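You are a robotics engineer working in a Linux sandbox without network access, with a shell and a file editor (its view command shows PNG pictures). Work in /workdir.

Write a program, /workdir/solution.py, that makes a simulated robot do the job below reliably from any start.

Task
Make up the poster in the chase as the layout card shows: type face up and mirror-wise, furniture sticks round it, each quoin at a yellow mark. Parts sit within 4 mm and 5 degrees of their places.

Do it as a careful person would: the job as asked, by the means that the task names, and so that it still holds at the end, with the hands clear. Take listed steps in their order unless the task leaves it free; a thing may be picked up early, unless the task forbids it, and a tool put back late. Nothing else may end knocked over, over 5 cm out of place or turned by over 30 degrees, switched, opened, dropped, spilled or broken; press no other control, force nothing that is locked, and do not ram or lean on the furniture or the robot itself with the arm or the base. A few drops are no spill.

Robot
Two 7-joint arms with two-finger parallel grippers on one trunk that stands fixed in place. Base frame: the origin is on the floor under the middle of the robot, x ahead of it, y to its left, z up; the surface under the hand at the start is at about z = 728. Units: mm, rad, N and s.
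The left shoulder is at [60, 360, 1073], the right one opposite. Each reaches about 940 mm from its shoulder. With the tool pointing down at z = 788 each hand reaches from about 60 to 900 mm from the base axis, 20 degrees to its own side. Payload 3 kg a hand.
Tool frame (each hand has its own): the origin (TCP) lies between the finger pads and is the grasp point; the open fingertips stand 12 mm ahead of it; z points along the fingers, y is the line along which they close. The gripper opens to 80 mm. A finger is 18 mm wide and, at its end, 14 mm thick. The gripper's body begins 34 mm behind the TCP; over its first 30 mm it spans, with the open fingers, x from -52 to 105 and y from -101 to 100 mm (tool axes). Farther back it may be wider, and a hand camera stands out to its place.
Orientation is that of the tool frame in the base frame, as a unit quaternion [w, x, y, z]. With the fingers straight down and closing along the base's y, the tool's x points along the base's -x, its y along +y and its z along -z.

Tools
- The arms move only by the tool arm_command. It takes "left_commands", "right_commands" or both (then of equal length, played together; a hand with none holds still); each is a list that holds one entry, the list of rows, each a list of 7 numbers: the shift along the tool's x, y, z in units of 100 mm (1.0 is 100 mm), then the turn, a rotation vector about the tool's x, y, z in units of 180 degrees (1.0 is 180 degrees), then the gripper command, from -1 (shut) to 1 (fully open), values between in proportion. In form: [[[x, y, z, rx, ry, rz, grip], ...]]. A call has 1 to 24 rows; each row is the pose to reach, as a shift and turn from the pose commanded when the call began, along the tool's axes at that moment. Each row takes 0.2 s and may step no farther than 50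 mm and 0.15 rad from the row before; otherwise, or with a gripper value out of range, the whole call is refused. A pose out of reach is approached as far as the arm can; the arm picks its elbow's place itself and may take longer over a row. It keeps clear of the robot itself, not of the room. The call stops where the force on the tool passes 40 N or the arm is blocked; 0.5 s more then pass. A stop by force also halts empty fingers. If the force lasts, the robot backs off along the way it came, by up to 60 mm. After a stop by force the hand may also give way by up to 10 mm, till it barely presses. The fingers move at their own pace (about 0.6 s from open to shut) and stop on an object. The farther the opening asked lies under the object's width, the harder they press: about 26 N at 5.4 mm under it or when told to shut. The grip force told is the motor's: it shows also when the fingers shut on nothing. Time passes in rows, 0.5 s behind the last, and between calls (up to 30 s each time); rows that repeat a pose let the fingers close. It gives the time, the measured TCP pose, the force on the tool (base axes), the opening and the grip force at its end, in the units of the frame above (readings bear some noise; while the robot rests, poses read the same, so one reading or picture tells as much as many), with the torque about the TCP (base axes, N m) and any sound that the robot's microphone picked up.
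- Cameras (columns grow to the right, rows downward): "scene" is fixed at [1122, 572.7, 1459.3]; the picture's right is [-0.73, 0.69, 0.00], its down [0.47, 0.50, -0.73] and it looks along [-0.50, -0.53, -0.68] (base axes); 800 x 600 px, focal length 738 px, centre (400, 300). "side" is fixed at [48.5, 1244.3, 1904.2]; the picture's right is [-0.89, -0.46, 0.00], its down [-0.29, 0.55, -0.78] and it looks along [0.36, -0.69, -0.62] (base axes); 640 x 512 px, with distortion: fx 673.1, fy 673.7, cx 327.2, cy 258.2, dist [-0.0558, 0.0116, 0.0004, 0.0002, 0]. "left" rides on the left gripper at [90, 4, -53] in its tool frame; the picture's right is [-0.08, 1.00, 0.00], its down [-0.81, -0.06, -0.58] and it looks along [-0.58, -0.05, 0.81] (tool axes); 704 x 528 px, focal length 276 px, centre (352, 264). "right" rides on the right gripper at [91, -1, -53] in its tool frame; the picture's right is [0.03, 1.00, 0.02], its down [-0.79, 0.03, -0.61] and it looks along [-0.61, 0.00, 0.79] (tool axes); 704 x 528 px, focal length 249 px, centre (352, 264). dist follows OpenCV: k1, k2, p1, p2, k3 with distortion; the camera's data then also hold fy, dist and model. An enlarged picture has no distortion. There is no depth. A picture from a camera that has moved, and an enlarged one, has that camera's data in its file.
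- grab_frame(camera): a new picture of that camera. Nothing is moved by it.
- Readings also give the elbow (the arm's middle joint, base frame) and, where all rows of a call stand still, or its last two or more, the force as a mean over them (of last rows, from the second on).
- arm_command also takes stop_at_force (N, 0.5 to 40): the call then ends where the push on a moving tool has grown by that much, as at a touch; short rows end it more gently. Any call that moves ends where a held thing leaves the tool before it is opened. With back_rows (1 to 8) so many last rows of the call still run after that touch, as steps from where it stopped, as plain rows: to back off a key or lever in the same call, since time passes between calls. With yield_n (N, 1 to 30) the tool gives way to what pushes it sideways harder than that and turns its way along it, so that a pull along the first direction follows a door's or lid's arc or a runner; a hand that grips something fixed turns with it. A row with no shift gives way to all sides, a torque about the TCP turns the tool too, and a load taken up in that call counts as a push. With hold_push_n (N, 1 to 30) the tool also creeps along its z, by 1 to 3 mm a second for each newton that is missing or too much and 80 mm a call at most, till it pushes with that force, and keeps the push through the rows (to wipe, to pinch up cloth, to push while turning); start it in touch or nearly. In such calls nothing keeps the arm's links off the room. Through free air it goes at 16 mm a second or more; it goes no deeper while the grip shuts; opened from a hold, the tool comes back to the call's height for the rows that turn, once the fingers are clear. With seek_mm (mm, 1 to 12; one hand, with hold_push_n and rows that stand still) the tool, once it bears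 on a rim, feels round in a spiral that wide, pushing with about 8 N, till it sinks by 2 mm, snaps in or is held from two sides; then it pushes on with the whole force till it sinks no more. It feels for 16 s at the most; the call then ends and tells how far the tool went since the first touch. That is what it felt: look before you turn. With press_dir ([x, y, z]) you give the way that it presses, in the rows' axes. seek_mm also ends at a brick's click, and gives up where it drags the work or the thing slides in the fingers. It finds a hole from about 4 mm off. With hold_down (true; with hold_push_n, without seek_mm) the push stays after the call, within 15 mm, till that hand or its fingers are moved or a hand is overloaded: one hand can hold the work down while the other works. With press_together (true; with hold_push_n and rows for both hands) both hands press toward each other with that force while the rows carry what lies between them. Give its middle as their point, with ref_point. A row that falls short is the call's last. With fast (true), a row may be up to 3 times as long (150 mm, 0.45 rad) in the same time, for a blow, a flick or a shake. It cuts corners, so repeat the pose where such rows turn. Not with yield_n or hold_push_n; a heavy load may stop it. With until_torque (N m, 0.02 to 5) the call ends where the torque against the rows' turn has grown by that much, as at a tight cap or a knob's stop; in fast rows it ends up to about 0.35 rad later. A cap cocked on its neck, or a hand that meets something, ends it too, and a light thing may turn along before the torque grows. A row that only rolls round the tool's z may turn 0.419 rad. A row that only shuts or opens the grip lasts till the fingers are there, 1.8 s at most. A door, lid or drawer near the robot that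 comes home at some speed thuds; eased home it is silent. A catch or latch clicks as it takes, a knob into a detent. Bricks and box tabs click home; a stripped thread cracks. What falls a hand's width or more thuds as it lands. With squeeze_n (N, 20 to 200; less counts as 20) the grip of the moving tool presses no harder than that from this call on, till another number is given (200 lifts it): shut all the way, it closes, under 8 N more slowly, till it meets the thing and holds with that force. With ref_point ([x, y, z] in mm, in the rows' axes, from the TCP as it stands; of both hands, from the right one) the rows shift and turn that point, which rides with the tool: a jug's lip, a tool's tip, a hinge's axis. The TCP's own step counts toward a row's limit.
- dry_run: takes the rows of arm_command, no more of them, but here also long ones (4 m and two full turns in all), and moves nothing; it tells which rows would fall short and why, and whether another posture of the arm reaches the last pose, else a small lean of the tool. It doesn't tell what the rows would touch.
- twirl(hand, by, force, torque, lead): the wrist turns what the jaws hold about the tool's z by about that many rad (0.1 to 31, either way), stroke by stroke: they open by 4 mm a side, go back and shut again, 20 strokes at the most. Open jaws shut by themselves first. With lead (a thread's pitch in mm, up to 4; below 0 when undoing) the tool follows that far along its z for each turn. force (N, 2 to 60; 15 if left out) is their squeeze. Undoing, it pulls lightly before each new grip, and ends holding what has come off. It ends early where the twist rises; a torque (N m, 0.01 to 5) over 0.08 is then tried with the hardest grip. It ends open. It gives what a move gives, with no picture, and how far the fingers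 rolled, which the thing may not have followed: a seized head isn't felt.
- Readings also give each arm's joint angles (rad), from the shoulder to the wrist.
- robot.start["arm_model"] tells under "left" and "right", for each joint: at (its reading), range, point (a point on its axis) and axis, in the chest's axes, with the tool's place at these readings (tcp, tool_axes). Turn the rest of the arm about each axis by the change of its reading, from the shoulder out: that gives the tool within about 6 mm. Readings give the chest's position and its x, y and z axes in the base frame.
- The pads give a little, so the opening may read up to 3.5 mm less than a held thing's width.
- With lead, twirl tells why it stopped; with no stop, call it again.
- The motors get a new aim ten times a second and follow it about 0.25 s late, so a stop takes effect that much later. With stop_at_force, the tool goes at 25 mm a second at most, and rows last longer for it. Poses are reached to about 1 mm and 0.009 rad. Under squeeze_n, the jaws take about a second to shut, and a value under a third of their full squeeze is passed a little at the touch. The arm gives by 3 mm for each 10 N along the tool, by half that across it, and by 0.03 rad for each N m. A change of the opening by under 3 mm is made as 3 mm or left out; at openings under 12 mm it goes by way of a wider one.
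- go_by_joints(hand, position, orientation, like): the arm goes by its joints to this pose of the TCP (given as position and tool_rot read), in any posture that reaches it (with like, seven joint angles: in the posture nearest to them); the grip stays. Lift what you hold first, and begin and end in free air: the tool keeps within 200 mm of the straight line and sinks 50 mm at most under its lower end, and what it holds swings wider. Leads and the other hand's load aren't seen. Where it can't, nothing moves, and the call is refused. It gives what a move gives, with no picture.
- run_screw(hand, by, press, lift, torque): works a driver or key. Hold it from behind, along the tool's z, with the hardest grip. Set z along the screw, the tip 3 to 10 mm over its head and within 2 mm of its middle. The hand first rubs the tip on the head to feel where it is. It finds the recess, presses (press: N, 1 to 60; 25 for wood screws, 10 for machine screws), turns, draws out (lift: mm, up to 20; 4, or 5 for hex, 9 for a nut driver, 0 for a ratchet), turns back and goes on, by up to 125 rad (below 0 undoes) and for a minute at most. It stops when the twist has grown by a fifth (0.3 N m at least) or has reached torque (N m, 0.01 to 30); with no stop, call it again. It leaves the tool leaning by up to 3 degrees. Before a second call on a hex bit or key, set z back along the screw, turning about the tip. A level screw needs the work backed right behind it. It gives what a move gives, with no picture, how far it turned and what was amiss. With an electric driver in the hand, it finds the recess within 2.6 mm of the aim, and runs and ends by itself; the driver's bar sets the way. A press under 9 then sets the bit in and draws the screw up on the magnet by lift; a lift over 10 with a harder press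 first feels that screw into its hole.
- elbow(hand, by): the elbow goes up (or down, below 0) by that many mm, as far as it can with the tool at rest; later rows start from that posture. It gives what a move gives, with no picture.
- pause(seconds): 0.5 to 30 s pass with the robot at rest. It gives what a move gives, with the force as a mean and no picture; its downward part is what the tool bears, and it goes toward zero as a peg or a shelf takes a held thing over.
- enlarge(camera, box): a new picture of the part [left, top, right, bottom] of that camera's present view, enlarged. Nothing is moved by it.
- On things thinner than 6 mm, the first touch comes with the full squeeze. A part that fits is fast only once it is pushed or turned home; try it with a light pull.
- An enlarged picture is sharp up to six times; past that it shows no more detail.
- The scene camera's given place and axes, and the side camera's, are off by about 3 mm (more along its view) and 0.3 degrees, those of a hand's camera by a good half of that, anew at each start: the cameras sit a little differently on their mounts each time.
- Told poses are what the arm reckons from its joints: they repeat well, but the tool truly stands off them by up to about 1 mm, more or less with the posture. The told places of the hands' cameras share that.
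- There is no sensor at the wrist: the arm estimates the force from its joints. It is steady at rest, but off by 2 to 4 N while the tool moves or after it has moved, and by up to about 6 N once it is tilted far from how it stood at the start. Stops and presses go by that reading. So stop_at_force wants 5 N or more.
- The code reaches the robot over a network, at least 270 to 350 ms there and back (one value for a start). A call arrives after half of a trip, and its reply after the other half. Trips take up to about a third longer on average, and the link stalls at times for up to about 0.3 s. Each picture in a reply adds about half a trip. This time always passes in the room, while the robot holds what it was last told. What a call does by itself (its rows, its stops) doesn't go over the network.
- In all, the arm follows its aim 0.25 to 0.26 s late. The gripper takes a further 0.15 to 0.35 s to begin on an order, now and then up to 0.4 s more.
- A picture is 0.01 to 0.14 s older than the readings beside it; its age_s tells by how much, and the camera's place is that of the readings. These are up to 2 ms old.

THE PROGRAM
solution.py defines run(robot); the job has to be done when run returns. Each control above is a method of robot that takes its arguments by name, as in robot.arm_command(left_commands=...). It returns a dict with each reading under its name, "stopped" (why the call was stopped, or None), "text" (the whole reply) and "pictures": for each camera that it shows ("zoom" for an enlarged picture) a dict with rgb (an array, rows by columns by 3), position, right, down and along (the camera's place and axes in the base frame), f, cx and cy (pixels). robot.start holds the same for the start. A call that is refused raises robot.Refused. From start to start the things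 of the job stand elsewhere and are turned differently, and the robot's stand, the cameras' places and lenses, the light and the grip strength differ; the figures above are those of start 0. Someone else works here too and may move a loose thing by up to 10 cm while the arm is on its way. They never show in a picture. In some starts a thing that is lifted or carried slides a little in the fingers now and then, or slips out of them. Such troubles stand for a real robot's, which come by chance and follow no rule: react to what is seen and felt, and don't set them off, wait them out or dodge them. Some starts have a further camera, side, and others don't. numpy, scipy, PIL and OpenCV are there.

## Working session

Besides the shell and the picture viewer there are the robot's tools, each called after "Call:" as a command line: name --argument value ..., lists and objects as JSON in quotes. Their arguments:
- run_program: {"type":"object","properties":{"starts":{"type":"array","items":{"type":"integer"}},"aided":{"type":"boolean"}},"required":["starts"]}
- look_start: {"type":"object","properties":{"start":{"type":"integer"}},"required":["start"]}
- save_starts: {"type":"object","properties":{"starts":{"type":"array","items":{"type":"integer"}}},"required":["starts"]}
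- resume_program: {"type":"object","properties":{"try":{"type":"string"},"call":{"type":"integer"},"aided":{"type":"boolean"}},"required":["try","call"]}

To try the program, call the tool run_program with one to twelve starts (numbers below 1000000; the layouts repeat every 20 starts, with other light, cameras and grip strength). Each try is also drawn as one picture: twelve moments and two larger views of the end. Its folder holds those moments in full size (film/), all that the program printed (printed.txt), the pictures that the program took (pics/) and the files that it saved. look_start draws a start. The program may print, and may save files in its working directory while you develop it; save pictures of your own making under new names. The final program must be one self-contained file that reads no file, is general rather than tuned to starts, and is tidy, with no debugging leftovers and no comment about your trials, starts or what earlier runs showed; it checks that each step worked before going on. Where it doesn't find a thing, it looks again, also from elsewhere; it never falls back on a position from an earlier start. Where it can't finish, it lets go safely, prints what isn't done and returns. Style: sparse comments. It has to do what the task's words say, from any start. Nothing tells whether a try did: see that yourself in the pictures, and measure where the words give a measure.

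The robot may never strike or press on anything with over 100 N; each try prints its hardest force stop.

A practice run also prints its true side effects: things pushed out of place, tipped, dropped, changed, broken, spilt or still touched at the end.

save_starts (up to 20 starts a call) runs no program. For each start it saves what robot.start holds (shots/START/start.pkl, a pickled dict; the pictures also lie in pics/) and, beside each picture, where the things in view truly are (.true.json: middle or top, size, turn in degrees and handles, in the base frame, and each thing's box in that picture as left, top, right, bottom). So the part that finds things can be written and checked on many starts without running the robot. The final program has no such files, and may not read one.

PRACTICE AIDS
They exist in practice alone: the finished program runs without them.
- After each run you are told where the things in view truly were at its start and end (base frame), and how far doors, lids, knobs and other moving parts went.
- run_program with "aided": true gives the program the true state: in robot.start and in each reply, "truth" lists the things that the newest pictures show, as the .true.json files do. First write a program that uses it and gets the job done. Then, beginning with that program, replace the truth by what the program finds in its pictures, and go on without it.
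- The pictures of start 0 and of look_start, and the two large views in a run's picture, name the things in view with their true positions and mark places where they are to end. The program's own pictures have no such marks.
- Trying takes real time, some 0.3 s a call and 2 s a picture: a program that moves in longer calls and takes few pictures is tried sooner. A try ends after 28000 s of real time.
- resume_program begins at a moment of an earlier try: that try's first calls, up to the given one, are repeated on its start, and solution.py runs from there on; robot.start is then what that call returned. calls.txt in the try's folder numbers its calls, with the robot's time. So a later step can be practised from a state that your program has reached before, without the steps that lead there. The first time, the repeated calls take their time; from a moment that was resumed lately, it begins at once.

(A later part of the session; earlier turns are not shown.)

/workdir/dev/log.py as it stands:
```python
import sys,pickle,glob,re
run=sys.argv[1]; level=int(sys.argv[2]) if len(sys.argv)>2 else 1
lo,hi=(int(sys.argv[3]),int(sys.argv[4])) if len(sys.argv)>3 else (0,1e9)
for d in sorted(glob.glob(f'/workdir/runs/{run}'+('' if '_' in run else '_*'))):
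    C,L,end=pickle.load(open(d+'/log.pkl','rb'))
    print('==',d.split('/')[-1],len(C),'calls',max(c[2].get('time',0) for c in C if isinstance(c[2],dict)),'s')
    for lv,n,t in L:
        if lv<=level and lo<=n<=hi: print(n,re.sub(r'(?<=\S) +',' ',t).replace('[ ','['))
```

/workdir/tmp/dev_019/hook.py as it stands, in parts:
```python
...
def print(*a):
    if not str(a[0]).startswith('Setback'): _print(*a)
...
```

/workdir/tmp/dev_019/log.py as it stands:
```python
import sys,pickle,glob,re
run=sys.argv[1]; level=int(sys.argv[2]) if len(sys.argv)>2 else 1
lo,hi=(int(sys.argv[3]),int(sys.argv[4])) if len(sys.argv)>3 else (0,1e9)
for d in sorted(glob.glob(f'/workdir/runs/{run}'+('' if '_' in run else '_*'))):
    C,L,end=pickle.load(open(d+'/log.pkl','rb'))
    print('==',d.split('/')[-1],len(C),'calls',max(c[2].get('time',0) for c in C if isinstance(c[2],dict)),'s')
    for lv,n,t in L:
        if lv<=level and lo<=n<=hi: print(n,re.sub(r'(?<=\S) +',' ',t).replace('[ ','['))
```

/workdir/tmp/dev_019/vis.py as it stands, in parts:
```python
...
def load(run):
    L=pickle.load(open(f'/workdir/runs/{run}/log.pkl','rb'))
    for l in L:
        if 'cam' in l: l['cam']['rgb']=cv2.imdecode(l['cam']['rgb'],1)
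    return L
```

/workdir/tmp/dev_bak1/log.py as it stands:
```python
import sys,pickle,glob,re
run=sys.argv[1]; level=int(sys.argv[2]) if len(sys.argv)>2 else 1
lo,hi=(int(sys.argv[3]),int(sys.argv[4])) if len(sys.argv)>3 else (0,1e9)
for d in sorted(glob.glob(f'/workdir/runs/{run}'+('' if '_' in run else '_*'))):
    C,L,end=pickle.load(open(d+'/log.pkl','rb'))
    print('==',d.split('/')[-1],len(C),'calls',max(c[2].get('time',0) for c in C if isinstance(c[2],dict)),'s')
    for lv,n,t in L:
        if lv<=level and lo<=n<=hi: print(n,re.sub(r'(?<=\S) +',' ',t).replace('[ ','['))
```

```bash
cd /workdir && cat dev/p5_plan.py
```

```text
# ---------------------------------------------------------------- planning

class Grasp:
    """The tool's pose in a part's frame: as it closes, and once the pads have squared the part."""

    def __init__(self, cost, width, tool, skew):
        self.cost, self.width, self.tool = cost, width, tool
        self.approach = tool @ Pose(R=rot(skew * X))

    def resembles(self, other):
        return norm(self.tool.p - other.tool.p) < 5 and np.trace(self.approach.R @ other.approach.R.T) > 2.9


@functools.cache
def pinches(shape, across, top, top_sign):
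    size, along, found = shape.size, 3 - across - top, []
    z, long = -top_sign * np.eye(3)[top], size[along] == MEASURE
    offsets = [offset for offset in ((0, 20, -20, 38, -38, 55, -55) if long else (0, 3, -3, 8, -8, 15, -15))
               if abs(offset) < size[along] / 2 - 3]
    depths = (9, 7.5, 6.3, 13) if size[top] > 20 else (9, 7, 4.5)
    for sign, offset, depth, lean, skew in itertools.product(
            (1, -1), offsets, depths, (0, 0.2, -0.2, 0.42, -0.42, 0.7, 0.87), (0, 0.26, -0.26)):
        y = sign * np.eye(3)[across]
        pad = Pose(offset * np.eye(3)[along] + z * (depth - size[top] / 2), np.c_[np.cross(y, z), y, z])
        out_of_sight = size[along] / 2 - pad.p @ pad.R[:, 0] > 85
        cost = (abs(offset) * (0.12 if long else 0.5) + 0.87 * max(9 - depth, 0) ** 1.3 + 0.2 * max(depth - 9, 0)
                + 25 * abs(lean) + 80 * abs(skew) + 2 * out_of_sight)
        if depth - abs(skew) * size[across] / 2 > 3.6:
            found.append(Grasp(cost, size[across], pad @ Pose(R=rot(lean * Y)) @ Pose(-TIP * Z), skew))
    return found


def grasps(part):
    """Ways to pinch the part from above, the plainest first; those that failed on it come later."""
    up, found = part.pose.R[2], []
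    for across, top in itertools.permutations(range(3), 2):
        if part.shape.size[across] < 60 and abs(up[top]) > 0.55:
            found += [(grasp.cost + 25 * sum(map(grasp.resembles, part.failed)), grasp)
                      for grasp in pinches(part.shape, across, top, np.sign(up[top]))]
    return sorted(found, key=lambda entry: entry[0])


def opening_for(arm, part, grasp, obstacles, margin=1.2):
    """The opening at which the hand gets to this grasp untouched, or None."""
    tool = part.pose @ grasp.approach
    if arm.reaches(tool):
        for opening in (grasp.width + 10, grasp.width + 5):
            boxes = arm.boxes(tool, opening, margin) + arm.boxes(tool, grasp.width, margin / 2)[:2]
            if standoff(boxes, obstacles, -tool.R[:, 2]) < 0:
                return opening
    return None


def entry_for(shape, goal, standing, wanted=2):
    """The pose beside the goal at which a part goes down most clear of its neighbours, and that clearance."""
    steps = np.arange(-5, 5.1, 0.25)
    shifts = np.array(list(itertools.product(steps, steps, [0]))) @ rot_z(goal.yaw).T
    box = shape.box.at(goal)
    near = [other for other in standing if clearance([box], [other]) < 10]
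    if not near:
        return goal, 10.0
    gaps = clearance([box], near, shifts)
    best = np.argmax(np.minimum(gaps, wanted) - 0.1 * norm(shifts))
    return goal.moved(shifts[best]), gaps[best]


def release_height(arm, tool, width, entry, goal, obstacles, margin=1.0):
    """How far over the goal a part must be let go, for the fingers to stay above its neighbours."""
    boxes = arm.boxes(entry @ tool, width, margin) + arm.boxes(goal @ tool, width + 4, margin)
    return max(standoff(boxes, obstacles), 0.3)


def shortfall(bench, slot):
    """How far toward the foot a part must be set down from its slot, for the hand to stay off the card."""
    goal, card = (bench.chase @ slot.packed).moved(10 * Z), [CARD.screens[0].at(bench.card)]
    tools = [goal @ grasp.tool for across in (0, 1) if slot.shape.size[across] < 60
             for grasp in pinches(slot.shape, across, 2, 1) if not grasp.cost]
    return max(min(standoff([box.grown(7).at(tool) for box in HAND], card, -bench.chase.R @ Y) for tool in tools), 0)


def plan_setting(bench, arms, part, goal):
    """The cheapest (cost, arm, grasp, goal) that takes the part straight to its place, or None."""
    obstacles, best = bench.obstacles(part), None
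    shift = entry_for(part.shape, goal, bench.standing(part))[0].p - goal.p
    for cost, grasp in grasps(part):
        if cost > min(best[0] if best else 24, 24):
            break
        for arm, twin in itertools.product(arms, part.shape.twins(goal)):
            tool = twin @ grasp.tool
            opening = tool.R[2, 2] < -0.95 and arm.reaches(tool) and opening_for(arm, part, grasp, obstacles)
            if opening:
                heights = [release_height(arm, grasp.tool, grasp.width, twin.moved(shift), twin, obstacles, margin)
                           for margin in (1.0, 1.8, 2.8)]
                total = (cost + np.mean(heights) + 0.01 * norm(part.pose.p - arm.shoulder)
                         + 0.4 * (grasp.width + 10 - opening))
                if heights[0] < 18 and (not best or total < best[0]):
                    best = total, arm, grasp, twin
    return best


def resting(bench, shape, up, spot=(500, 0), yaw=0):
    return Pose([*spot, bench.table + np.abs(up) @ shape.size / 2], rot_z(yaw) @ with_on_top(up))


def attitude_for(bench, arm, shape, tool, width):
    """The best (cost, up) for laying down a part so held. It may be let go tilted, to settle by itself."""
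    options = []
    for face, tilt in itertools.product([*np.eye(3), *-np.eye(3)], (0, 0.15, 0.3, 0.42)):
        up = rot(tilt * unit(np.cross(tool.R[:, 2], face))) @ face
        if abs(face @ tool.R[:, 1]) < 0.3 and up @ tool.R[:, 2] < -0.55:
            options.append((300 * (1 - shape.uprightness(face)) + 60 * tilt, up))
    for cost, up in sorted(options, key=lambda option: option[0]):
        if standoff(arm.boxes(resting(bench, shape, up) @ tool, width, 1), bench.floors()[:1]) < 0:
            return cost, up
    return np.inf, -tool.R[:, 2]


def free_spots(bench, part, near):
    """Places on the table that are clear of all other things, the handiest first."""
    spots = np.array([(x, y, 0) for x in range(420, 780, 20) for y in range(-460, 461, 20)
                      if cv2.pointPolygonTest(bench.ground, (x, y), True) > 15], float)
    room = clearance([Box(Pose((bench.table + 10) * Z), [1, 1, 40])], bench.standing(part), spots)
    cost = norm((spots - near)[:, :2]) + 0.5 * norm(spots - [520, 0, 0]) - 4 * np.minimum(room, 80)
    return [spots[k, :2] for k in np.argsort(cost) if room[k] > 24]


def spot_for(bench, arms, arm, part, tool, width, up, near):
    """Where to lay down the part so held: with room all round, and if possible in reach either way round."""
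    obstacles, spots = bench.obstacles(part)[1:], free_spots(bench, part, near.p)
    for (room, reach), spot in itertools.product(((24, all), (10, all), (6, any)), spots):
        poses = [resting(bench, part.shape, up, spot, yaw) for yaw in np.arange(12) * np.pi / 6]
        for pose in sorted(poses, key=lambda pose: -np.trace(pose.R @ near.R.T)):
            box = part.shape.box.at(pose)
            if (arm.reaches(pose @ tool) and standoff([box.grown(room)], obstacles) < 0
                    and all(cv2.pointPolygonTest(bench.ground, corner[:2], True) > -10 for corner in box.corners())):
                again = [tool_pose(pose.p + 12 * Z, yaw_and_lean(pose @ tool)[0] + half) for half in (0, np.pi)]
                if (reach(any(other.reaches(hand) for other in arms) for hand in again) and all(
                        standoff(arm.boxes(hand, width + 10, 3), obstacles) < 0 for hand in [pose @ tool] + again)):
                    return pose
    return None


def plan_aside(bench, arms, part):
    """An (arm, grasp) that brings the part onto free ground, turned as near face up as one move can."""
    obstacles, options = bench.obstacles(part), []
    for cost, grasp in grasps(part):
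        if len(options) > 5 and cost > sorted(option[0] for option in options)[5]:
            break
        able = [arm for arm in arms if opening_for(arm, part, grasp, obstacles)]
        if able:
            more, up = attitude_for(bench, able[0], part.shape, grasp.tool, grasp.width)
            options += [(cost + more + 0.01 * norm(part.pose.p - arm.shoulder), arm, grasp, up)
                        for arm in able if more < np.inf]
    for _, arm, grasp, up in sorted(options, key=lambda option: option[0])[:6]:
        if spot_for(bench, arms, arm, part, grasp.tool, grasp.width, up, part.pose):
            return arm, grasp
    return None


def plan_handover(bench, arms, part):
    """For a stick on its side: (giver, grasp, pose in the air, taker, grasp) that gives it a quarter roll."""
    def at_end(grasp):
        return grasp.tool.p @ grasp.tool.R[:, 0] > 50 and abs(grasp.tool.R[0, 0]) > 0.999

    obstacles, spots = bench.obstacles(part), free_spots(bench, part, part.pose.p)
    seconds = [grasp for sign in (1, -1) if part.shape.uprightness(sign * Z) > 0
               for grasp in pinches(part.shape, 1, 2, sign) if at_end(grasp) and grasp.cost < 7]
    for (_, first), (giver, taker) in itertools.product(grasps(part), (arms, arms[::-1])):
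        if not at_end(first) or abs(first.tool.R[2, 2]) > 0.1 or not opening_for(giver, part, first, obstacles):
            continue
        fitting = [second for second in seconds if second.tool.R[:, 0] @ first.tool.R[:, 0] < 0]
        for spot, second, yaw in itertools.product(spots + [(480, 0)], fitting, np.arange(8) * np.pi / 4):
            up = -unit(first.tool.R[:, 2] + second.tool.R[:, 2])
            pose = Pose([*spot, bench.table + 90], rot_z(yaw) @ with_on_top(up))
            gives, takes = pose @ first.tool, pose @ second.tool
            if (giver.side * (gives(-WRIST_TO_TCP * Z) - takes(-WRIST_TO_TCP * Z))[1] > 270 and giver.reaches(gives)
                    and taker.reaches(takes) and taker.reaches(takes @ Pose(-100 * Z))
                    and standoff(giver.boxes(gives, 40, 3) + taker.boxes(takes, 80, 3), obstacles) < -5):
                return giver, first, pose, taker, second
    return None


def heading(box):
    return np.arctan2(*max(box.pose.R.T * box.half[:, None], key=lambda axis: norm(axis[:2]))[1::-1])


def plan_push(bench, arms, part, shift):
    """A (goal, arm, path, press) with which the shut fingers push the part by `shift`; they lean into narrow gaps."""
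    obstacles, way, body = bench.obstacles(part), unit(shift), part.shape.blocks[0].at(part.pose)
    face = body.pose(body.half * min([*np.eye(3), *-np.eye(3)], key=lambda normal: way @ body.pose.R @ normal))
    bottom, top = face[2] + np.array([-1, 1]) / np.abs(body.pose.R[2] / body.half).max()
    levels = sorted(max(top - depth, bottom + 2.5) for depth in (12, 8, 4.5, 2.5))
    leans = (0, -0.35, 0.35, -0.7, 0.7)
    for level, lean, offset, quarter, arm in itertools.product(levels, leans, (0, 7, -7), (2, 0, 1, 3), arms):
        yaw = np.arctan2(way[1], way[0]) + quarter * np.pi / 2
        first = tool_pose(part.pose.p + offset * np.cross(Z, way), yaw, lean * rot_z(yaw) @ Y)
        first = first.moved((level - arm.boxes(first, 0, 0)[0].corners()[:, 2].min()) * Z)
        touch = first.moved(-way * standoff(arm.boxes(first, 0, 0)[:2], [part.box], -way))
        first, last = touch.moved(-1.5 * way), touch.moved(shift)
        if (arm.reaches(first) and arm.reaches(last)
                and standoff(arm.boxes(first, 0, 0.8) + arm.boxes(last.moved(-2.5 * way), 0, 0.8), obstacles) < 0):
            return part.pose.moved(shift), arm, [first, last, last, last.moved(-4 * way)], 0
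    return None


def plan_draw(bench, arms, part, shift):
    """Like plan_push, but the fingertips draw the part by its top, as far as friction lets them."""
    obstacles, options = bench.obstacles(part), []
    for arm, quarter, offset in itertools.product(arms, range(4), (0, 3, -3, 6, -6, 9, -9, 11, -11)):
        yaw = heading(part.box) + quarter * np.pi / 2
        first = tool_pose(part.pose.p + rot_z(yaw) @ X * offset, yaw)
        first = first.moved(standoff(arm.boxes(first, 0, 0)[:2], [part.box]) * Z)
        last = first.moved(shift + unit(shift))
        if arm.reaches(first) and arm.reaches(last):
            blocked = standoff(arm.boxes(first, 0, 0.8) + arm.boxes(last, 0, 0.8), obstacles)
            cost = abs(offset) + 4 * max(blocked, -2) - 2 * (quarter % 2) + 0.01 * norm(first.p - arm.shoulder)
            options += [(cost, part.pose.moved(shift), arm, [first, first, last, last], 3.2)] * int(blocked < 2)
    return min(options, key=lambda option: option[0])[1:] if options else None


def plan_freeing(bench, arms, part):
    """The shortest push, or else draw, that gives the fingers room at the part; or a push off what it leans on."""
    obstacles, moved, options = bench.obstacles(part), Part(part.shape.kind), []
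    plain = [grasp for cost, grasp in grasps(part) if cost < 9]
    downhill = Z if bench.lies_flat(part) else part.pose.R @ bench.settled(part.shape, part.pose).R[2]
    for distance, eighth in itertools.product((10, 18, 29, 38, 52, 70, 95), (0, 4, 2, 6, 1, 3, 5, 7)):
        shift = rot_z(heading(part.box) + eighth * np.pi / 4) @ X * distance
        way = np.outer(np.linspace(0.1, 1, 10), shift + max(-downhill @ shift, 0) * Z)
        moved.pose = part.pose.moved(way[-1] - 3 * unit(shift))
        if part.resisted(shift) or clearance([part.box], obstacles, way).min() < -1.5:
            continue
        if any(opening_for(arm, moved, grasp, obstacles) for arm in arms for grasp in plain):
            if eighth % 2 == 0 and (plan := plan_push(bench, arms, part, shift)):
                return plan
            options.append((0, plan_draw, shift))
        elif eighth % 2 == 0 and downhill @ unit(shift) > 0.08:
            options.append((1, plan_push, shift))
    plans = (plan(bench, arms, part, shift) for _, plan, shift in sorted(options, key=lambda option: option[0]))
    return next(filter(None, plans), None)
```

```bash
cd /workdir && cat dev/p2_vision.py; ls; ls runs 2>/dev/null | tail -30; cat tmp/tr.py; cat dev/build.py
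```

```text
# ---------------------------------------------------------------- vision

BINS = 12


class View:
    """A picture with its camera, and the boxes (the hand) that stand before it."""

    def __init__(self, rgb, camera, f, centre, screens=(), grey=(1, 1, 1)):
        self.rgb, self.camera, self.f, self.centre = rgb, camera, f, np.array(centre, float)
        self.screens, self.grey = list(screens), grey
        self.extent = np.array(rgb.shape[1::-1])
        r, g, b = cv2.split(cv2.GaussianBlur(rgb.astype(np.float32), (0, 0), 0.7))
        mean = (r + g + b) / 3
        light = cv2.blur(mean, (21, 21)) + 20
        self.edges = np.zeros((*mean.shape, 2), np.float32)
        for channel in (mean, 1.5 * (r - g), 1.2 * ((r + g) / 2 - b)):
            dx, dy = (cv2.Scharr(channel, -1, i, 1 - i, scale=1 / 32) / light for i in (1, 0))
            self.edges += np.dstack([dx * dx - dy * dy, 2 * dx * dy])

    def project(self, points):
        local = (points - self.camera.p) @ self.camera.R
        return self.centre + self.f * local[..., :2] / np.maximum(local[..., 2:], 1)

    def shows(self, pixels):
        return ((pixels > 2) & (pixels < self.extent - 3)).all(-1)

    def on_level(self, pixels, z):
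        flat = (np.asarray(pixels, float) - self.centre) / self.f
        way = flat @ self.camera.R[:, :2].T + self.camera.R[:, 2]
        return self.camera.p + way * (z - self.camera.p[2]) / np.minimum(way[..., 2:], -1e-3)

    def colours(self, points):
        return sample(self.rgb, self.project(points)[None])[0].astype(float)

    def warm(self, points):
        """Whether the points may show wood or brass, rather than steel or the bench."""
        colours = self.colours(points)
        r, g, b = (colours / self.grey).T
        return (r - b > 0.022 * (r + g + b)) | (colours[:, 0] > 245)

    def open_to(self, points, screens=()):
        free = self.shows(self.project(points))
        for box in [*self.screens, *screens]:
            free &= ~box.hides(points, self.camera.p)
        return free

    def plan(self, low, high, z, pitch):
        """The same picture from a camera that looks straight down, at `pitch` mm a pixel on level z."""
        size = tuple(int(n) for n in np.subtract(high, low) / pitch)
        columns, rows = np.meshgrid(low[0] + pitch * np.arange(size[0]), high[1] - pitch * np.arange(size[1]))
        pixels = self.project(np.dstack([columns, rows, np.full_like(rows, z)]))
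        eye = self.camera.p
        shrink = pitch * self.f / norm(eye - [*np.add(low, high) / 2, z])
        rgb = sample(cv2.GaussianBlur(self.rgb, (0, 0), max(0.3, 0.35 * shrink)), pixels)
        view = View(rgb, Pose(eye, np.diag([1, -1, -1])), (eye[2] - z) / pitch,
                    [(eye[0] - low[0]) / pitch, (high[1] - eye[1]) / pitch])
        view.edges[~self.shows(pixels)] = 0
        return view

    def responses(self):
        """For each of BINS directions, how clearly an edge with that normal lies at or beside each pixel."""
        strength = np.sqrt(norm(self.edges))
        angle = np.arctan2(self.edges[..., 1], self.edges[..., 0]) / 2
        clear = np.clip((strength - 0.012) / 0.04, 0, 1) * np.clip(
            1.6 * strength / (cv2.dilate(strength, np.ones((3, 3))) + 1e-6) - 0.6, 0, 1)
        maps = []
        for k in range(BINS):
            off = np.abs((angle - k * np.pi / BINS + np.pi / 2) % np.pi - np.pi / 2)
            exact = (clear * np.clip(2 - off / 0.22, 0, 1)).astype(np.float32)
            maps.append((100 * np.maximum(exact, 0.75 * cv2.dilate(exact, np.ones((3, 3))))).astype(np.uint16))
        return maps


def sample(image, pixels):
    pixels = np.clip(pixels, -5, 5000).astype(np.float32)
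    return cv2.remap(image, pixels, None, cv2.INTER_LINEAR, borderMode=cv2.BORDER_REPLICATE)


def visible_edges(shape, pose, view, screens=()):
    """The edge points that the view shows: places, pixels, picture normals, and weights."""
    points = pose(shape.points)
    facing = np.einsum("nij,nj->ni", shape.normals @ pose.R.T, unit(view.camera.p - points))
    keep = np.flatnonzero(facing.max(1) > 0.04)
    keep = keep[view.open_to(points[keep], [*screens, *(box.at(pose) for box in shape.screens)])]
    points = points[keep]
    pixels = view.project(points)
    along = unit(view.project(points + 0.5 * shape.tangents[keep] @ pose.R.T) - pixels)
    crease = (facing[keep].min(1) > 0) & (facing[keep, 0] != facing[keep, 1])
    return points, pixels, along[:, ::-1] * [1, -1], np.where(crease, shape.crease_weights[keep], shape.weights[keep])


def match_edges(shape, pose, view, reach, screens=()):
    """Pairs edge points with picture edges up to `reach` mm away.

    Gives the points, the way in which each is off, how far (mm), how clear the edge is, and mm per pixel.
    """
    points, pixels, normals, share = visible_edges(shape, pose, view, screens)
    if not len(points):
        return points, points, *np.zeros((4, 0))
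    local = (points - view.camera.p) @ view.camera.R
    ways = np.c_[normals, -(normals * local[:, :2]).sum(1) / local[:, 2]] @ view.camera.R.T
    pitch = local[:, 2] / view.f / norm(ways)
    span = np.clip(reach / pitch, 1.6, 30)
    steps = np.arange(-np.ceil(span.max()) - 1, np.ceil(span.max()) + 2)
    field = sample(view.edges, pixels[:, None] + steps[:, None] * normals[:, None])
    across = np.einsum("nkc,nc->nk", field, np.c_[normals[:, 0] ** 2 - normals[:, 1] ** 2, 2 * normals.prod(1)])
    strength = np.sqrt(np.maximum(across, 0))
    before, here, after = strength[:, :-2], strength[:, 1:-1], strength[:, 2:]
    aligned = np.clip((across / (norm(field) + 1e-12) - 0.6) / 0.3, 0, 1)[:, 1:-1]
    clear = (here >= before) * (here > after) * aligned * here ** 2 / (here ** 2 + 0.016 ** 2)
    off = steps[1:-1] + np.clip(0.5 * (after - before) / np.maximum(2 * here - before - after, 1e-9), -1, 1)
    merit = clear * here ** 0.3 * np.maximum(1 - (off / span[:, None]) ** 2, 0)
    pick = np.arange(len(points)), merit.argmax(1)
    return points, unit(ways), off[pick] * pitch, clear[pick] * (merit[pick] > 0), pitch, share


def edge_terms(shape, pose, view, reach, screens=()):
    points, ways, off, clear, pitch, share = match_edges(shape, pose, view, reach, screens)
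    weight = share * clear / (1 + (2.5 * off / np.maximum(reach, 1.6 * pitch)) ** 2) / (0.5 ** 2 + pitch ** 2)
    return points, ways, off, weight


def support(shape, pose, views, screens=(), slack=0.45):
    """How much of the shape's edges the views confirm (0 to 1)."""
    found, expected = 0.0, 4.0
    for view in views:
        _, _, off, clear, pitch, share = match_edges(shape, pose, view, 2.2 * slack, screens)
        found += (share * clear * np.clip(2 - np.abs(off) / np.hypot(slack, 0.6 * pitch), 0, 1)).sum()
        expected += share.sum()
    return found / expected


def nut_seen(quoin, views, screens):
    """1 if a quoin's nut shows where this pose puts it, -1 if it does not, 0 where no view tells."""
    points, votes = quoin(NUT_AND_STEEL), 0
    for view in views:
        if unit(view.camera.p - points[0]) @ quoin.R[:, 2] > 0.2 and view.open_to(points, screens).all():
            colours = view.colours(points) + 1
            nut, steel = (colours[:, 2] / colours.sum(1)).reshape(2, 4).mean(1)
            LOG("nut", steel - nut, level=4)  #DBG
            votes += np.clip((steel - nut - 0.02) / 0.01, -1, 1)
    return np.clip(votes, -1, 1)


FLAT = (20, 20, 0.6, 0.002, 0.002, 0.5)
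FREE = (20, 20, 20, 0.5, 0.5, 0.5)


def fit(shape, pose, views, freedom=FLAT, reaches=(3, 2, 1.2, 0.8, 0.8), screens=(), axes=np.eye(3)):
    """Moves the pose till the shape's edges lie on those in the views; `freedom` is its spread along `axes`."""
    start, state = pose, np.zeros(6)
    basis = np.kron(np.eye(2), axes) * freedom
    for reach in reaches:
        normal, pull = np.eye(6), -state
        for view in views:
            points, ways, off, weight = edge_terms(shape, pose, view, reach, screens)
            rows = np.c_[ways, np.cross(points - pose.p, ways)] @ basis
            normal, pull = normal + rows.T * weight @ rows, pull + rows.T * weight @ off
        state = state + np.linalg.solve(normal, pull)
        pose = start.moved(*np.split(basis @ state, 2))
    return pose


def search(shape, up, view, centre, radius, count):
    """The `count` poses near `centre`, resting at its height with direction `up` on top, that match the view best."""
    flat = np.abs(up).max() > 0.99
    height, pitch, span = np.abs(up) @ shape.size, 1.2, radius + norm(shape.size) / 2 + 12
    plan = view.plan(centre[:2] - span, centre[:2] + span, centre[2] + (height - 1 if flat else 0.7 * height), pitch)
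    maps, n, middle = plan.responses(), 2 * int(radius / pitch) + 1, centre + height / 2 * Z
    circle = np.pi if any(np.allclose(turn @ up, up) for turn in shape.symmetries[1:]) else 2 * np.pi
    turns = [rot_z(yaw) @ with_on_top(up)
             for yaw in np.linspace(0, circle, int(circle * norm(shape.size) / 5), endpoint=False)]
    best, which = np.zeros((2, n, n), np.uint16)
    for index, turn in enumerate(turns):
        points, pixels, normals, _ = visible_edges(shape, Pose(middle, turn), plan)
        used = np.flatnonzero(points[:, 2] > centre[2] + (height - 4 if flat else -1))
        if len(used) < 15:
            continue
        used = used[np.linspace(0, len(used) - 1, 80).astype(int)]
        bins = np.rint(np.arctan2(normals[used, 1], normals[used, 0]) * BINS / np.pi).astype(int) % BINS
        total = np.zeros((n, n), np.uint16)
        for k, (u, v) in zip(bins, np.clip(np.rint(pixels[used]).astype(int) - n // 2, 0, plan.extent - n)):
            total += maps[k][v:v + n, u:u + n]
        which[total > best] = index
        best = np.maximum(best, total)
    shifts = pitch * np.dstack([*np.meshgrid(np.arange(n) - n // 2, n // 2 - np.arange(n)), np.zeros((n, n))])
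    found = []
    for _ in range(count):
        peak = np.unravel_index(best.argmax(), best.shape)
        turn = turns[which[peak]]
        found.append((best[peak] / 8000, Pose(middle + shifts[peak], turn)))
        best[(np.abs((shifts - shifts[peak]) @ turn) < 0.4 * shape.size + 1).all(-1)] = 0
    return found


def yellow_spots(view):
    r, g, b = cv2.split(cv2.blur(view.rgb, (3, 3)).astype(np.float32))
    yellow = (g - b > 0.2 * g + 12) & (g > 0.68 * r) & (r > 0.8 * g)
    _, _, stats, centres = cv2.connectedComponentsWithStats(yellow.astype(np.uint8))
    return centres[(stats[:, 4] > 40) & (stats[:, 4] > 0.45 * stats[:, 2] * stats[:, 3])]


def find_marked(shape, marks, view, levels, freedom):
    """Finds an upright thing by its two yellow marks; gives its support and pose."""
    spots = yellow_spots(view)
    first, second = (np.array([view.on_level(spots, z + mark[2]) for z in levels]) for mark in marks)
    between = second[:, None] - first[:, :, None]
    misfit = np.abs(norm(between) - norm(marks[1] - marks[0]))
    found = [(0, None)]
    for i, j in np.argwhere(misfit.min(0) < 6):
        k = misfit[:, i, j].argmin()
        turn = rot_z(np.arctan2(*between[k, i, j, 1::-1]) - np.arctan2(*(marks[1] - marks[0])[1::-1]))
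        pose = fit(shape, Pose(first[k, i] - turn @ marks[0], turn), [view], freedom, (6, 4, 2.5, 1.5))
        found.append((support(shape, pose, [view], slack=1.2) * view.open_to(pose(shape.points)).mean() ** 0.5, pose))
    return max(found, key=lambda pair: pair[0])


def locate(chase, view):
    """The chase as this view alone shows it. Starting from the marks keeps the fit off the bed's rim."""
    shifts = [view.on_level(spot, mark[2] + lift) - mark
              for spot in yellow_spots(view) for mark in chase(MARKS) for lift in range(-12, 13, 2)]
    guesses = [fit(CHASE, chase.moved(shift), [view], (20, 20, 20, 0.005, 0.005, 0.5), (5, 4, 3, 2, 1.5))
               for shift in [np.zeros(3)] + shifts if norm(shift) < 35]
    return max(guesses, key=lambda pose: support(CHASE, pose, [view]))


def calibrate(chase, close, far, floor):
    """Fits the chase, known by touch to lie at height `floor`, together with the camera's error on its mount."""
    start, state, views = Pose([*chase.p[:2], floor], chase.R), np.zeros(12), close + far
    spread = np.array([20, 20, 0.2, 0.002, 0.002, 0.5, 1.7, 1.7, 2.2, 0.003, 0.003, 0.003])
    told, unused = [view.camera for view in views], np.zeros((3, 3))
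    rows = spread * np.block([[np.eye(3), unused, -view.camera.R, unused] for view in close])
    off = np.concatenate([locate(start, view)(MIDDLE) - start(MIDDLE) for view in close])
    normal, pull = np.eye(12) + 4 * rows.T @ rows, 4 * rows.T @ off
    for reach in (3, 3, 2, 2, 1.5, 1.5, 1.5):
        state = state + np.linalg.solve(normal, pull)
        shift, turn, offset, swing = np.split(state * spread, 4)
        chase, correction = start.moved(shift, turn), Pose(offset, rot(swing))
        normal, pull = np.eye(12), -state
        for view, camera in zip(views, told):
            view.camera = camera @ correction
            points, ways, off, weight = edge_terms(CHASE, chase, view, reach)
            rows = spread * np.c_[ways, np.cross(points - chase.p, ways), -ways @ view.camera.R,
                                  -np.cross(points - view.camera.p, ways) @ view.camera.R]
            # The arm's own error shifts each view a little; that shift is solved out.
            coupling = rows.T * weight @ ways @ np.linalg.inv(ways.T * weight @ ways + np.eye(3) / 0.2 ** 2)
            reduced = (rows.T - coupling @ ways.T) * weight
            normal, pull = normal + reduced @ rows, pull + reduced @ off
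    return chase, correction


def read_card(card, view):
    """The sorts of both lines from left to right as the card draws them, or None where it can't be read."""
    lines, left = [[], []], list(GLYPHS)
    for n, line in enumerate(lines):
        while left and sum(GLYPHS[name][0] for name in line) < MEASURE:
            scores = []
            for name in left:
                drawn = Shape(name, np.ones(3), [], [(Pose(), CARD_SCALE * polygon) for polygon in glyph(name)])
                pose = card @ DRAWING @ Pose(CARD_SCALE * sort_slot(name, n, line).place.p * [1, 1, 0])
                pose = fit(drawn, pose, [view], (3, 3, 3, 0.002, 0.002, 0.002), (4, 3, 2, 1))
                scores.append(support(drawn, pose, [view], slack=0.7))
            LOG("card", left[np.argmax(scores)], np.sort(scores)[::-1][:2], level=2)  #DBG
            if max(scores) < 0.6:
                return None
            line.append(left.pop(np.argmax(scores)))
    return lines if all(sum(GLYPHS[name][0] for name in line) == MEASURE for line in lines) else None


dev
pics
runs
shots
solution.py
start0
tmp
016_start34
017_start20
017_start21
017_start23
017_start26
017_start29
017_start30
017_start32
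017_start35
018_start10
018_start11
018_start16
018_start2
019_start41
019_start44
019_start47
019_start53
020_start53
021_start62
021_start63
021_start64
021_start65
021_start67
021_start68
021_start71
021_start73
021_start74
021_start76
021_start77
021_start78
exec(open('dev/ds.py').read())
run,K,lo,hi=sys.argv[1].split(':')
C,L,end=calls(run); ch=Pose(*end['chase'])
last=None
for n in range(int(lo),min(int(hi),len(C))):
    r=C[n][2]
    if not isinstance(r,dict): continue
    T=[t for t in r.get('truth') or [] if kind(t['name']) in K.split(',')]
    s=' | '.join('%s %s yaw %.0f tilt %s'%(kind(t['name']),ch.inv()(t['centre']).round(1),t['yaw']-np.degrees(ch.yaw),t['tilt']) for t in T if abs(ch.inv()(t['centre'])-[95,70,0]).max()<130)
    if s and s!=last: print(n,s); last=s
    if len(sys.argv)>2 and 'left_position' in r:
        h=sys.argv[2]; print('    ',n,C[n][0][:5],ch.inv()(r[h+'_position']).round(1),(np.array(r[h+'_ft_force'])@ch.R).round(1),r[h+'_grip_width'])
import sys,glob
src=''.join(open(f).read() for f in sorted(glob.glob('/workdir/dev/p[0-9]_*.py')))
if 'final' in sys.argv: src=''.join(l for l in src.splitlines(True) if not l.rstrip().endswith('#DBG'))
else: src+=open('/workdir/dev/hook.py').read()+''.join(open(f).read() for f in sys.argv[1:])
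open('/workdir/solution.py','w').write(src); compile(src,'s','exec'); print(len(src.splitlines()),'lines')
```

```bash
cd /workdir && python3 tmp/tr.py 021_start68:rule:178:194 left 2>&1 | head -50; python3 tmp/tr.py 021_start68:rule:178:194 right | head -50; python3 dev/log.py 021_start68 2 170 196
```

```text
     178 arm_c [-351.2   34.   269.3] [ 1.1 -2.3 -0.7] 80.0
     179 arm_c [-351.2   34.   269.3] [ 1.  -2.9 -0.2] 80.0
180 rule [94.  74.7 47.3] yaw 180 tilt 1
     180 arm_c [-351.2   34.   269.3] [ 0.9 -2.  -0.4] 80.0
182 rule [93.2 73.6 48.3] yaw 180 tilt 3
     182 arm_c [-351.2   34.   269.3] [ 1.1 -1.7 -1.2] 80.0
183 rule [93.2 73.6 39.3] yaw 180 tilt 3
     183 arm_c [-351.2   34.   269.3] [ 1.1 -1.8 -1.2] 80.0
184 rule [93.2 73.5 22.3] yaw 180 tilt 3
     184 arm_c [-351.2   34.   269.3] [ 1.1 -1.8 -1.2] 80.0
185 rule [92.  74.4 21.3] yaw 180 tilt 3
     185 arm_c [-351.1   34.1  269.3] [ 1.1 -1.7 -1.2] 80.0
186 rule [91.9 75.4 21.3] yaw 180 tilt 3
     186 arm_c [-351.2   34.   269.3] [ 1.1 -1.7 -1.3] 80.0
187 rule [91.7 60.3  3.4] yaw 180 tilt 90
     187 arm_c [-351.2   34.   269.3] [ 1.2 -1.7 -1.2] 80.0
     188 arm_c [-351.2   34.1  269.2] [ 1.2 -1.6 -1.2] 80.0
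     189 arm_c [-351.2   34.   269.2] [ 0.7 -1.7 -1.3] 80.0
     191 arm_c [-351.2   34.   269.3] [ 0.6 -1.  -1.2] 80.0
     193 arm_c [-351.3   33.9  269.3] [ 1.  -0.9 -1.5] 80.0
     178 arm_c [261.7  45.1  23.1] [-0.2 -0.7 -0.7] 5.3
     179 arm_c [261.9  45.   42.7] [ 0.  -0.1 -3.4] 5.3
180 rule [94.  74.7 47.3] yaw 180 tilt 1
     180 arm_c [93.6 74.8 63.8] [ 0.1  0.4 -1.6] 5.3
182 rule [93.2 73.6 48.3] yaw 180 tilt 3
     182 arm_c [92.8 74.3 64.8] [ 0.9 -0.9 -2.2] 5.3
183 rule [93.2 73.6 39.3] yaw 180 tilt 3
     183 arm_c [93.  74.  56.1] [-0.9 -0.5 -1.3] 5.3
184 rule [93.2 73.5 22.3] yaw 180 tilt 3
     184 arm_c [93.2 74.3 38.3] [-0.2  0.2 -2.7] 5.3
185 rule [92.  74.4 21.3] yaw 180 tilt 3
     185 arm_c [91.7 75.2 38.4] [ 2.9  0.5 -1.1] 5.3
186 rule [91.9 75.4 21.3] yaw 180 tilt 3
     186 arm_c [91.7 76.7 37.9] [ 3.1  0.9 -2. ] 5.3
187 rule [91.7 60.3  3.4] yaw 180 tilt 90
     187 arm_c [90.9 76.5 38.5] [-0.6  1.7 -0.6] 10.3
     188 arm_c [91.2 76.2 58. ] [ 0.8  0.3 -2. ] 10.3
     189 arm_c [91.  76.5 93.5] [-0.1  1.  -0.5] 80.0
     191 arm_c [186.9 135.4 129.7] [ 0.4  0.8 -0.1] 80.0
     193 arm_c [ 97.6  44.3 130.9] [ 0.6  0.1 -0.1] 80.0
== 021_start68 507 calls 1173.9 s
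172    chase [-0.13 -0.27 0.07] 0.89
172    set sort P [0.67 0.01 0.19] 0.004
172 CHORE fill ['rule'] 1
172 rule right short 0.0 [0. 0. 16.35] [556. -119. 737.]
178    gripped -0.7000000000000002 [0.22 -0.13 0.21]
181    hold 0.72 54 [0.3 -0.92 -0.4 ] [4.36 -0.45 0.04]
181    chase [0.41 -0.15 -0.06] 0.84
181    entry [2. -2.25 0. ] gap 2.0 height 9.9
190    chase [0.02 0.18 -0.65] 0.87
190    refresh rule [0.43 0.4 ] 0.60 None
190    set rule None None
190 SETBACK the rule is not seen in its place
190 CHORE hunt ['rule'] 1
196    chase [-0.64 -0.14 0.44] 0.91
196    chase [0.43 -0.89 0.18] 0.87
196    chase [-0.04 -1.17 0.34] 0.89
196    tumbled rule [0.86 0.86 0.86 0.86]
196    found 1 ('0.86', array([592.94, 46.77, 8.84]), array([0., 1., 0.]))
196    refresh I [0.71 0.71] 0.40 [0. -0.46 -0.02]
196 CHORE inspect [] 1
```

```bash
cd /workdir && python3 tmp/tr.py 021_start77:rule:180:196 left 2>&1 | head -50; python3 tmp/tr.py 021_start77:rule:180:196 right | head -50; python3 dev/log.py 021_start77 2 170 198; cat tmp/s1.py
```

```text
     180 arm_c [-373.2  132.4  272.8] [-1.4  1.   1.4] 80.0
     181 arm_c [-373.2  132.4  272.7] [-1.   0.7  1.5] 80.0
182 rule [103.2  71.2  46.4] yaw -7 tilt 1
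     182 arm_c [-373.4  131.7  272.2] [0.6 0.4 0.7] 80.0
183 rule [93.5 74.3 47.4] yaw -0 tilt 1
     183 arm_c [-373.4  132.   272.1] [0.7 0.8 0.1] 80.0
185 rule [93.5 74.3 46.4] yaw -0 tilt 2
     185 arm_c [-373.4  132.   272.1] [ 0.6  0.7 -0.1] 80.0
186 rule [93.5 74.3 39.4] yaw -0 tilt 2
     186 arm_c [-373.5  132.   272.1] [ 0.6  0.8 -0.1] 80.0
187 rule [93.4 73.2 21.4] yaw -0 tilt 2
     187 arm_c [-373.5  132.   272.1] [ 0.3  1.1 -0. ] 80.0
188 rule [91.3 72.4 21.4] yaw -0 tilt 2
     188 arm_c [-373.5  132.   272.1] [ 0.3  1.  -0. ] 80.0
189 rule [91.6 75.4 21.4] yaw -0 tilt 2
     189 arm_c [-373.4  132.   272.1] [ 0.3  1.2 -0. ] 80.0
190 rule [90.9 60.3  3.5] yaw -0 tilt 90
     190 arm_c [-373.5  131.9  272.1] [ 0.2  1.1 -0. ] 80.0
     191 arm_c [-373.5  131.9  272.1] [ 0.5  1.7 -0.5] 80.0
     192 arm_c [-373.4  132.   272.1] [-0.6  1.1  0.6] 80.0
     194 arm_c [-373.4  132.   272.1] [-0.2 -0.3 -0.1] 80.0
     180 arm_c [314.6  11.4  21.6] [ 0.3 -1.7  0.7] 5.3
     181 arm_c [314.5  11.8  41.1] [-0.1 -1.8 -3.4] 5.3
182 rule [103.2  71.2  46.4] yaw -7 tilt 1
     182 arm_c [103.3  71.6  62.9] [-0.2 -1.1 -1.6] 5.3
183 rule [93.5 74.3 47.4] yaw -0 tilt 1
     183 arm_c [93.9 74.5 62.9] [-0.4 -1.1 -3.3] 5.3
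185 rule [93.5 74.3 46.4] yaw -0 tilt 2
     185 arm_c [92.8 75.  61.7] [-0.  -0.3 -1.7] 5.3
186 rule [93.5 74.3 39.4] yaw -0 tilt 2
     186 arm_c [93.2 75.  54.9] [-0.5 -0.6 -1.4] 5.3
187 rule [93.4 73.2 21.4] yaw -0 tilt 2
     187 arm_c [92.8 74.4 37.2] [-0.4 -1.6 -0.8] 5.3
188 rule [91.3 72.4 21.4] yaw -0 tilt 2
     188 arm_c [90.8 73.4 37.3] [ 2.5 -0.6 -0.6] 5.3
189 rule [91.6 75.4 21.4] yaw -0 tilt 2
     189 arm_c [90.7 76.4 37.5] [ 2.  -0.6 -3.5] 5.3
190 rule [90.9 60.3  3.5] yaw -0 tilt 90
     190 arm_c [89.9 75.8 37.7] [-1.7 -1.7 -2. ] 10.2
     191 arm_c [90.5 75.6 57.7] [-1.4 -1.5 -0.6] 10.2
     192 arm_c [91.  76.  92.7] [ 0.8 -1.7 -2.5] 80.0
     194 arm_c [200.9 111.2 126.6] [-1.2 -2.   1. ] 80.0
== 021_start77 451 calls 1069.0 s
173    chase [-0.01 0.31 -0.15] 0.87
173    set sort P [1.1 -0.19 -0.07] 0.005
173 CHORE fill ['rule'] 1
173 rule right short 0.0 [0. 0. 16.35] [578. -207. 735.]
176    refresh rule [0.72 0.72] 0.52 [-1.1 -0.2 -0.01]
180    gripped -0.7000000000000002 [-0. -0.47 -0.21]
184    hold 0.77 54 [0.58 -0.41 -1.19] [4.7 -0.54 -0.24]
184    chase [0.4 -0.21 0.04] 0.85
184    entry [2.5 -2.5 0.01] gap 2.0 height 10.7
193    chase [0.21 -0.23 0.12] 0.85
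193    refresh rule [0.39 0.46] 0.47 None
193    set rule None None
193 SETBACK the rule is not seen in its place
193 CHORE hunt ['rule'] 1
import pickle,glob,re,sys,collections,numpy as np
np.set_printoptions(precision=1,suppress=True,linewidth=200)
D=collections.defaultdict(list)
for d in sorted(sum((glob.glob('runs/'+g+'_*') for g in sys.argv[1:]),[])):
    C,L,e=pickle.load(open(d+'/log.pkl','rb')); h=None
    for lv,n,s in L:
        if 'height' in s and 'entry' in s: h=float(s.split()[-1])
        if ' short ' in s and 'slide' not in s: g=np.array(re.search(r'\[(.*?)\]',s)[1].split(),float)
        m=re.match(r'\s+set (.*?) \[(.*?)\] (\S+)',s)
        if m: D[m[1]].append([h,*map(float,m[2].split()[:2]),float(m[3])*70,g[2]])
for k,v in D.items():
    v=np.array(v); P=lambda a:np.percentile(a,[0,5,50,95,100])
    print('%-12s'%k,len(v),'h',P(v[:,0])[[0,2,4]],'dx',P(v[:,1]),'dy',P(v[:,2]),'end',P(v[:,3])[2:],'tcp',P(v[:,4])[[0,2,4]])
```

```bash
cd /workdir && cat > tmp/s2.py <<'E'
import pickle,glob,re,sys,collections,numpy as np
for d in sorted(sum((glob.glob('runs/'+g+'_*') for g in sys.argv[1:]),[])):
    C,L,e=pickle.load(open(d+'/log.pkl','rb')); last=None;g=None
    for lv,n,s in L:
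        if s.startswith('CHORE'): last=s
        if 'gripped' in s: g=s.split()[1][:5]
        if s.strip().startswith('hold'):
            v=[np.array(x.split(),float) for x in re.findall(r'\[(.*?)\]',s)]
            if abs(v[1][0])>1.6: print(d[5:],n,last,g,s)
E
python3 tmp/s2.py '01[5-9]' '02?'; python3 dev/log.py 021_start78 2 | grep -A14 "fill \['foot stick'\] 1"
```

```text
016_start15 70 CHORE lay_aside ['right'] 1 -0.69    hold 0.86 42 [0.5  0.62 1.69] [-14.27   0.02  -0.01]
017_start20 318 CHORE fill ['right stick'] 1 -0.80    hold 0.83 54 [-0.11  0.39  0.6 ] [-2.44  0.29 -0.79]
017_start35 71 CHORE lay_aside ['right'] 1 -0.69    hold 0.85 54 [-0.4  -0.72  1.47] [14.22 -1.32  0.24]
018_start10 431 CHORE lay_aside ['right'] 1 0.600    hold 0.86 54 [-0.15  2.03  1.43] [-18.73   0.32  -0.34]
018_start16 234 CHORE fill ['head stick'] 8 0.0    hold 0.82 54 [-0.84  1.27  2.72] [-18.99   2.04   0.51]
021_start62 240 CHORE fill ['sort L'] 1 0.199    hold 0.81 54 [-0.6   1.5  -0.76] [-25.18  -0.09  -0.04]
021_start65 179 CHORE fill ['rule'] 1 -0.5    hold 0.82 54 [-0.58 -0.01 -0.62] [ 2.31  0.46 -0.36]
021_start68 181 CHORE fill ['rule'] 1 -0.70    hold 0.72 54 [ 0.3  -0.92 -0.4 ] [ 4.36 -0.45  0.04]
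021_start77 184 CHORE fill ['rule'] 1 -0.70    hold 0.77 54 [ 0.58 -0.41 -1.19] [ 4.7  -0.54 -0.24]
320 CHORE fill ['foot stick'] 1
320 foot stick right short 0.0 [0. 0. 11.2] [524. -129. 736.]
321    play left None [1.38 0.39 1.78] [-0. -0.01 0. ]
328    gripped -0.8000000000000007 [-0.18 -0.52 -0.14]
330    play right the held thing left the tool; the commanded [-14.75 -190.87 -0.5 ] [-0. 0. 0.13]
330 SETBACK stopped in row 5 (right hand): the held thing left the tool; the commanded pose is now the
331 CHORE hunt ['narrow'] 1
337    tumbled narrow [0.99 0.99 0.99 0.99]
337    found 1 ('0.99', array([527.21, -95. , 9.02]), array([-0., -0., 1.]))
337 CHORE inspect [] 3
344    chase [-0.23 -0.69 -0.08] 0.84
344    chase [0.46 0.06 -0.41] 0.84
344    chase [0.24 0.54 0.09] 0.89
344    refresh rule [0.67 0.72] 0.49 [0.73 0.29 0.66]
344    refresh I [0.68 0.69] 0.40 [0.61 -0.07 0.12]
--
589 CHORE fill ['foot stick'] 10
589 SETBACK no room for the foot stick
589 CHORE inspect [] 22
595    chase [-0.45 -0.8 0.02] 0.85
595    chase [0.63 -0.31 -0.12] 0.84
595    chase [0.12 0.34 0.19] 0.89
595    refresh narrow [0.69 0.69] 0.64 [0.03 0.04 0.56]
595 CHORE fill ['foot stick'] 11
595 SETBACK no room for the foot stick
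595 CHORE inspect [] 23
601    chase [-0.46 -0.86 0.04] 0.86
601    chase [0.33 -0.4 -0.03] 0.85
601    chase [-0.01 0.09 0.16] 0.89
601    refresh narrow [0.7 0.71] 0.66 [-0.01 -0.15 0.63]
601 CHORE fill ['foot stick'] 12
601 SETBACK no room for the foot stick
601 CHORE inspect [] 24
607    chase [-0.36 -0.9 -0.03] 0.85
607    chase [0.45 -0.3 -0.08] 0.84
607    chase [0.16 0.08 0.29] 0.89
607    refresh I [0.72 0.72] 0.40 [0.03 -0.01 0.22]
607    refresh narrow [0.7 0.7] 0.66 [-0.01 0.1 0.52]
607 CHORE fill ['right stick'] 1
607 right stick right short 0.0 [55. 0. 11.2] [661. -67. 736.]
609    play right None [1.63 1.07 0.55] [0. 0. 0.]
614    gripped -0.8000000000000007 [0.49 -0.37 0.45]
617    hold 0.90 54 [-0.24 0.2 1.24] [0.12 1.76 0.18]
617    chase [0.03 -0.05 -0.15] 0.93
617    entry [3.5 -0. -0. ] gap 1.5 height 9.9
```

```bash
cd /workdir && python3 dev/log.py 021_start78 2 344 375; python3 tmp/tr.py 021_start78:narrow:344:366 right; python3 dev/log.py 021_start62 2 230 256;  python3 tmp/tr.py 021_start62:L:232:250
```

```text
== 021_start78 738 calls 1745.2 s
344    chase [-0.23 -0.69 -0.08] 0.84
344    chase [0.46 0.06 -0.41] 0.84
344    chase [0.24 0.54 0.09] 0.89
344    refresh rule [0.67 0.72] 0.49 [0.73 0.29 0.66]
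344    refresh I [0.68 0.69] 0.40 [0.61 -0.07 0.12]
344 CHORE fill ['foot stick'] 2
344 foot stick right short 0.0 [0. 0. 11.2] [527. -95. 737.]
351    gripped -0.8000000000000007 [-0.38 0.08 -0.18]
354    hold 0.94 54 [0.42 0.04 0.45] [0.06 -0.12 0.16]
354    chase [-0.12 -0.38 -0.15] 0.87
354    entry [1. -3. 0.] gap 2.1 height 17.0
362    chase [-0.2 -0.04 -0. ] 0.93
362    refresh narrow [0.62 0.63] 0.56 None
362    set foot stick None None
362 SETBACK the foot stick is not seen in its place
362 CHORE hunt ['narrow'] 1
369    chase [0.75 -0.27 -0.3 ] 0.85
369    chase [1.6 0.44 -0.59] 0.82
369    chase [0.73 0.96 -0.11] 0.84
369    tumbled narrow [0.71 0.71 0.71 0.71]
369    tumbled narrow [0.71 0.71 0.71 0.71]
369    tumbled narrow [0.74 0.74 0.72 0.71]
369    found 1 ('0.74', array([532.73, 128.87, 12.84]), array([0., -1., -0.]))
369    refresh T [0.71 0.72] 0.59 [0.14 -0.05 0.1 ]
369    refresh N [0.71 0.71] 0.69 [-0.41 -0.66 -0.1 ]
369    refresh R [0.7 0.7] 0.50 [-0.07 -0.09 0.03]
369    refresh P [0.69 0.69] 0.56 [0.13 -0.04 0.17]
369    refresh star [0.68 0.68] 0.41 [-0. -0.38 0.05]
369    refresh L [0.7 0.7] 0.51 [-0.01 -0.19 -0.17]
369    refresh narrow [0.72 0.72] 0.71 [-0.01 0.12 0.65]
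369 CHORE inspect [] 4
375    chase [0.15 -0.57 0.17] 0.86
375    chase [1.01 0.4 0. ] 0.83
375    chase [0.23 0.98 0.04] 0.89
375    refresh I [0.7 0.71] 0.39 [0.01 0.05 0.16]
375    refresh narrow [0.69 0.7 ] 0.67 [0.08 -0. 0.62]
375 CHORE fill ['foot stick'] 3
375 SETBACK no way to take hold of the narrow
375 CHORE hunt ['narrow'] 1
     345 arm_c [717.4  39.9 265.5] [ 0.1 -0.7  0. ] 79.9
     346 arm_c [314.6 -16.5  56. ] [ 0.5  0.9 -0.3] 79.9
     348 arm_c [314.8 -16.4  56.1] [ 0.4  0.8 -0.4] 22.8
     349 arm_c [314.8 -15.8  34.1] [ 0.1 -0.  -0.4] 22.8
     350 arm_c [314.8 -16.1  14.2] [1.8 0.2 0.5] 22.8
     351 arm_c [314.9 -16.4  14. ] [ 1.9 -0.1  0.9] 12.2
     352 arm_c [314.8 -16.2  34.4] [ 1.6 -1.   0.3] 12.2
353 narrow [92.5 21.  41.7] yaw 1 tilt 1
     353 arm_c [92.7 20.8 53.4] [ 0.2 -0.6 -1.4] 12.2
355 narrow [92.5 21.  41.7] yaw -0 tilt 1
     355 arm_c [92.7 20.7 53.4] [ 0.3 -0.6 -0.8] 12.2
356 narrow [92.5 21.  35.7] yaw -0 tilt 1
     356 arm_c [92.9 21.  47.3] [-0.  -1.4 -0.2] 12.2
357 narrow [91.5 21.1 24.7] yaw -0 tilt 0
     357 arm_c [92.1 21.3 36.4] [ 1.3 -0.3 -0.3] 12.2
358 narrow [91.8 24.1 24.7] yaw -0 tilt 0
     358 arm_c [91.7 24.  36.5] [ 0.6 -0.9 -1.2] 12.2
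359 narrow [92.5  9.9  6.7] yaw -0 tilt 90
     359 arm_c [92.2 23.9 36.4] [ 0.7 -0.1 -0.4] 17.3
     360 arm_c [92.4 23.9 56.5] [ 1.  -1.1  0.2] 17.3
     361 arm_c [92.6 24.4 91.1] [ 0.4 -1.  -0.1] 79.9
     363 arm_c [717.1  42.3 265.8] [-1.1 -0.9  1.2] 79.9
     364 arm_c [716.6  42.2 265.8] [ 1.2 -1.4 -0.1] 79.9
== 021_start62 382 calls 835.6 s
237    gripped 0.1999999999999993 [-0.44 0.11 -0.15]
240    hold 0.81 54 [-0.6 1.5 -0.76] [-25.18 -0.09 -0.04]
240    chase [0.38 0.24 0.51] 0.90
240    entry [2.75 -2.5 0.01] gap 2.1 height 16.6
249    chase [-0.2 0.5 -0.18] 0.90
249    set sort L [0.54 -1.01 0.06] 0.000
249 CHORE fill ['sort A'] 1
249 sort A left short 0.0 [0. 0. 16.35] [555. 122. 735.]
256    gripped -1.0 [0.76 0.19 -0.02]
239 L [87.  48.5 46.2] yaw -0 tilt 15
241 L [89.  49.4 46.2] yaw -0 tilt 0
242 L [89.  48.4 39.2] yaw -0 tilt 0
243 L [89.  48.3 26.2] yaw -0 tilt 0
244 L [87.  49.4 27.2] yaw -0 tilt 0
245 L [86.1 50.5 27.2] yaw -0 tilt 0
246 L [87.1 50.4 11.2] yaw -0 tilt 0
```

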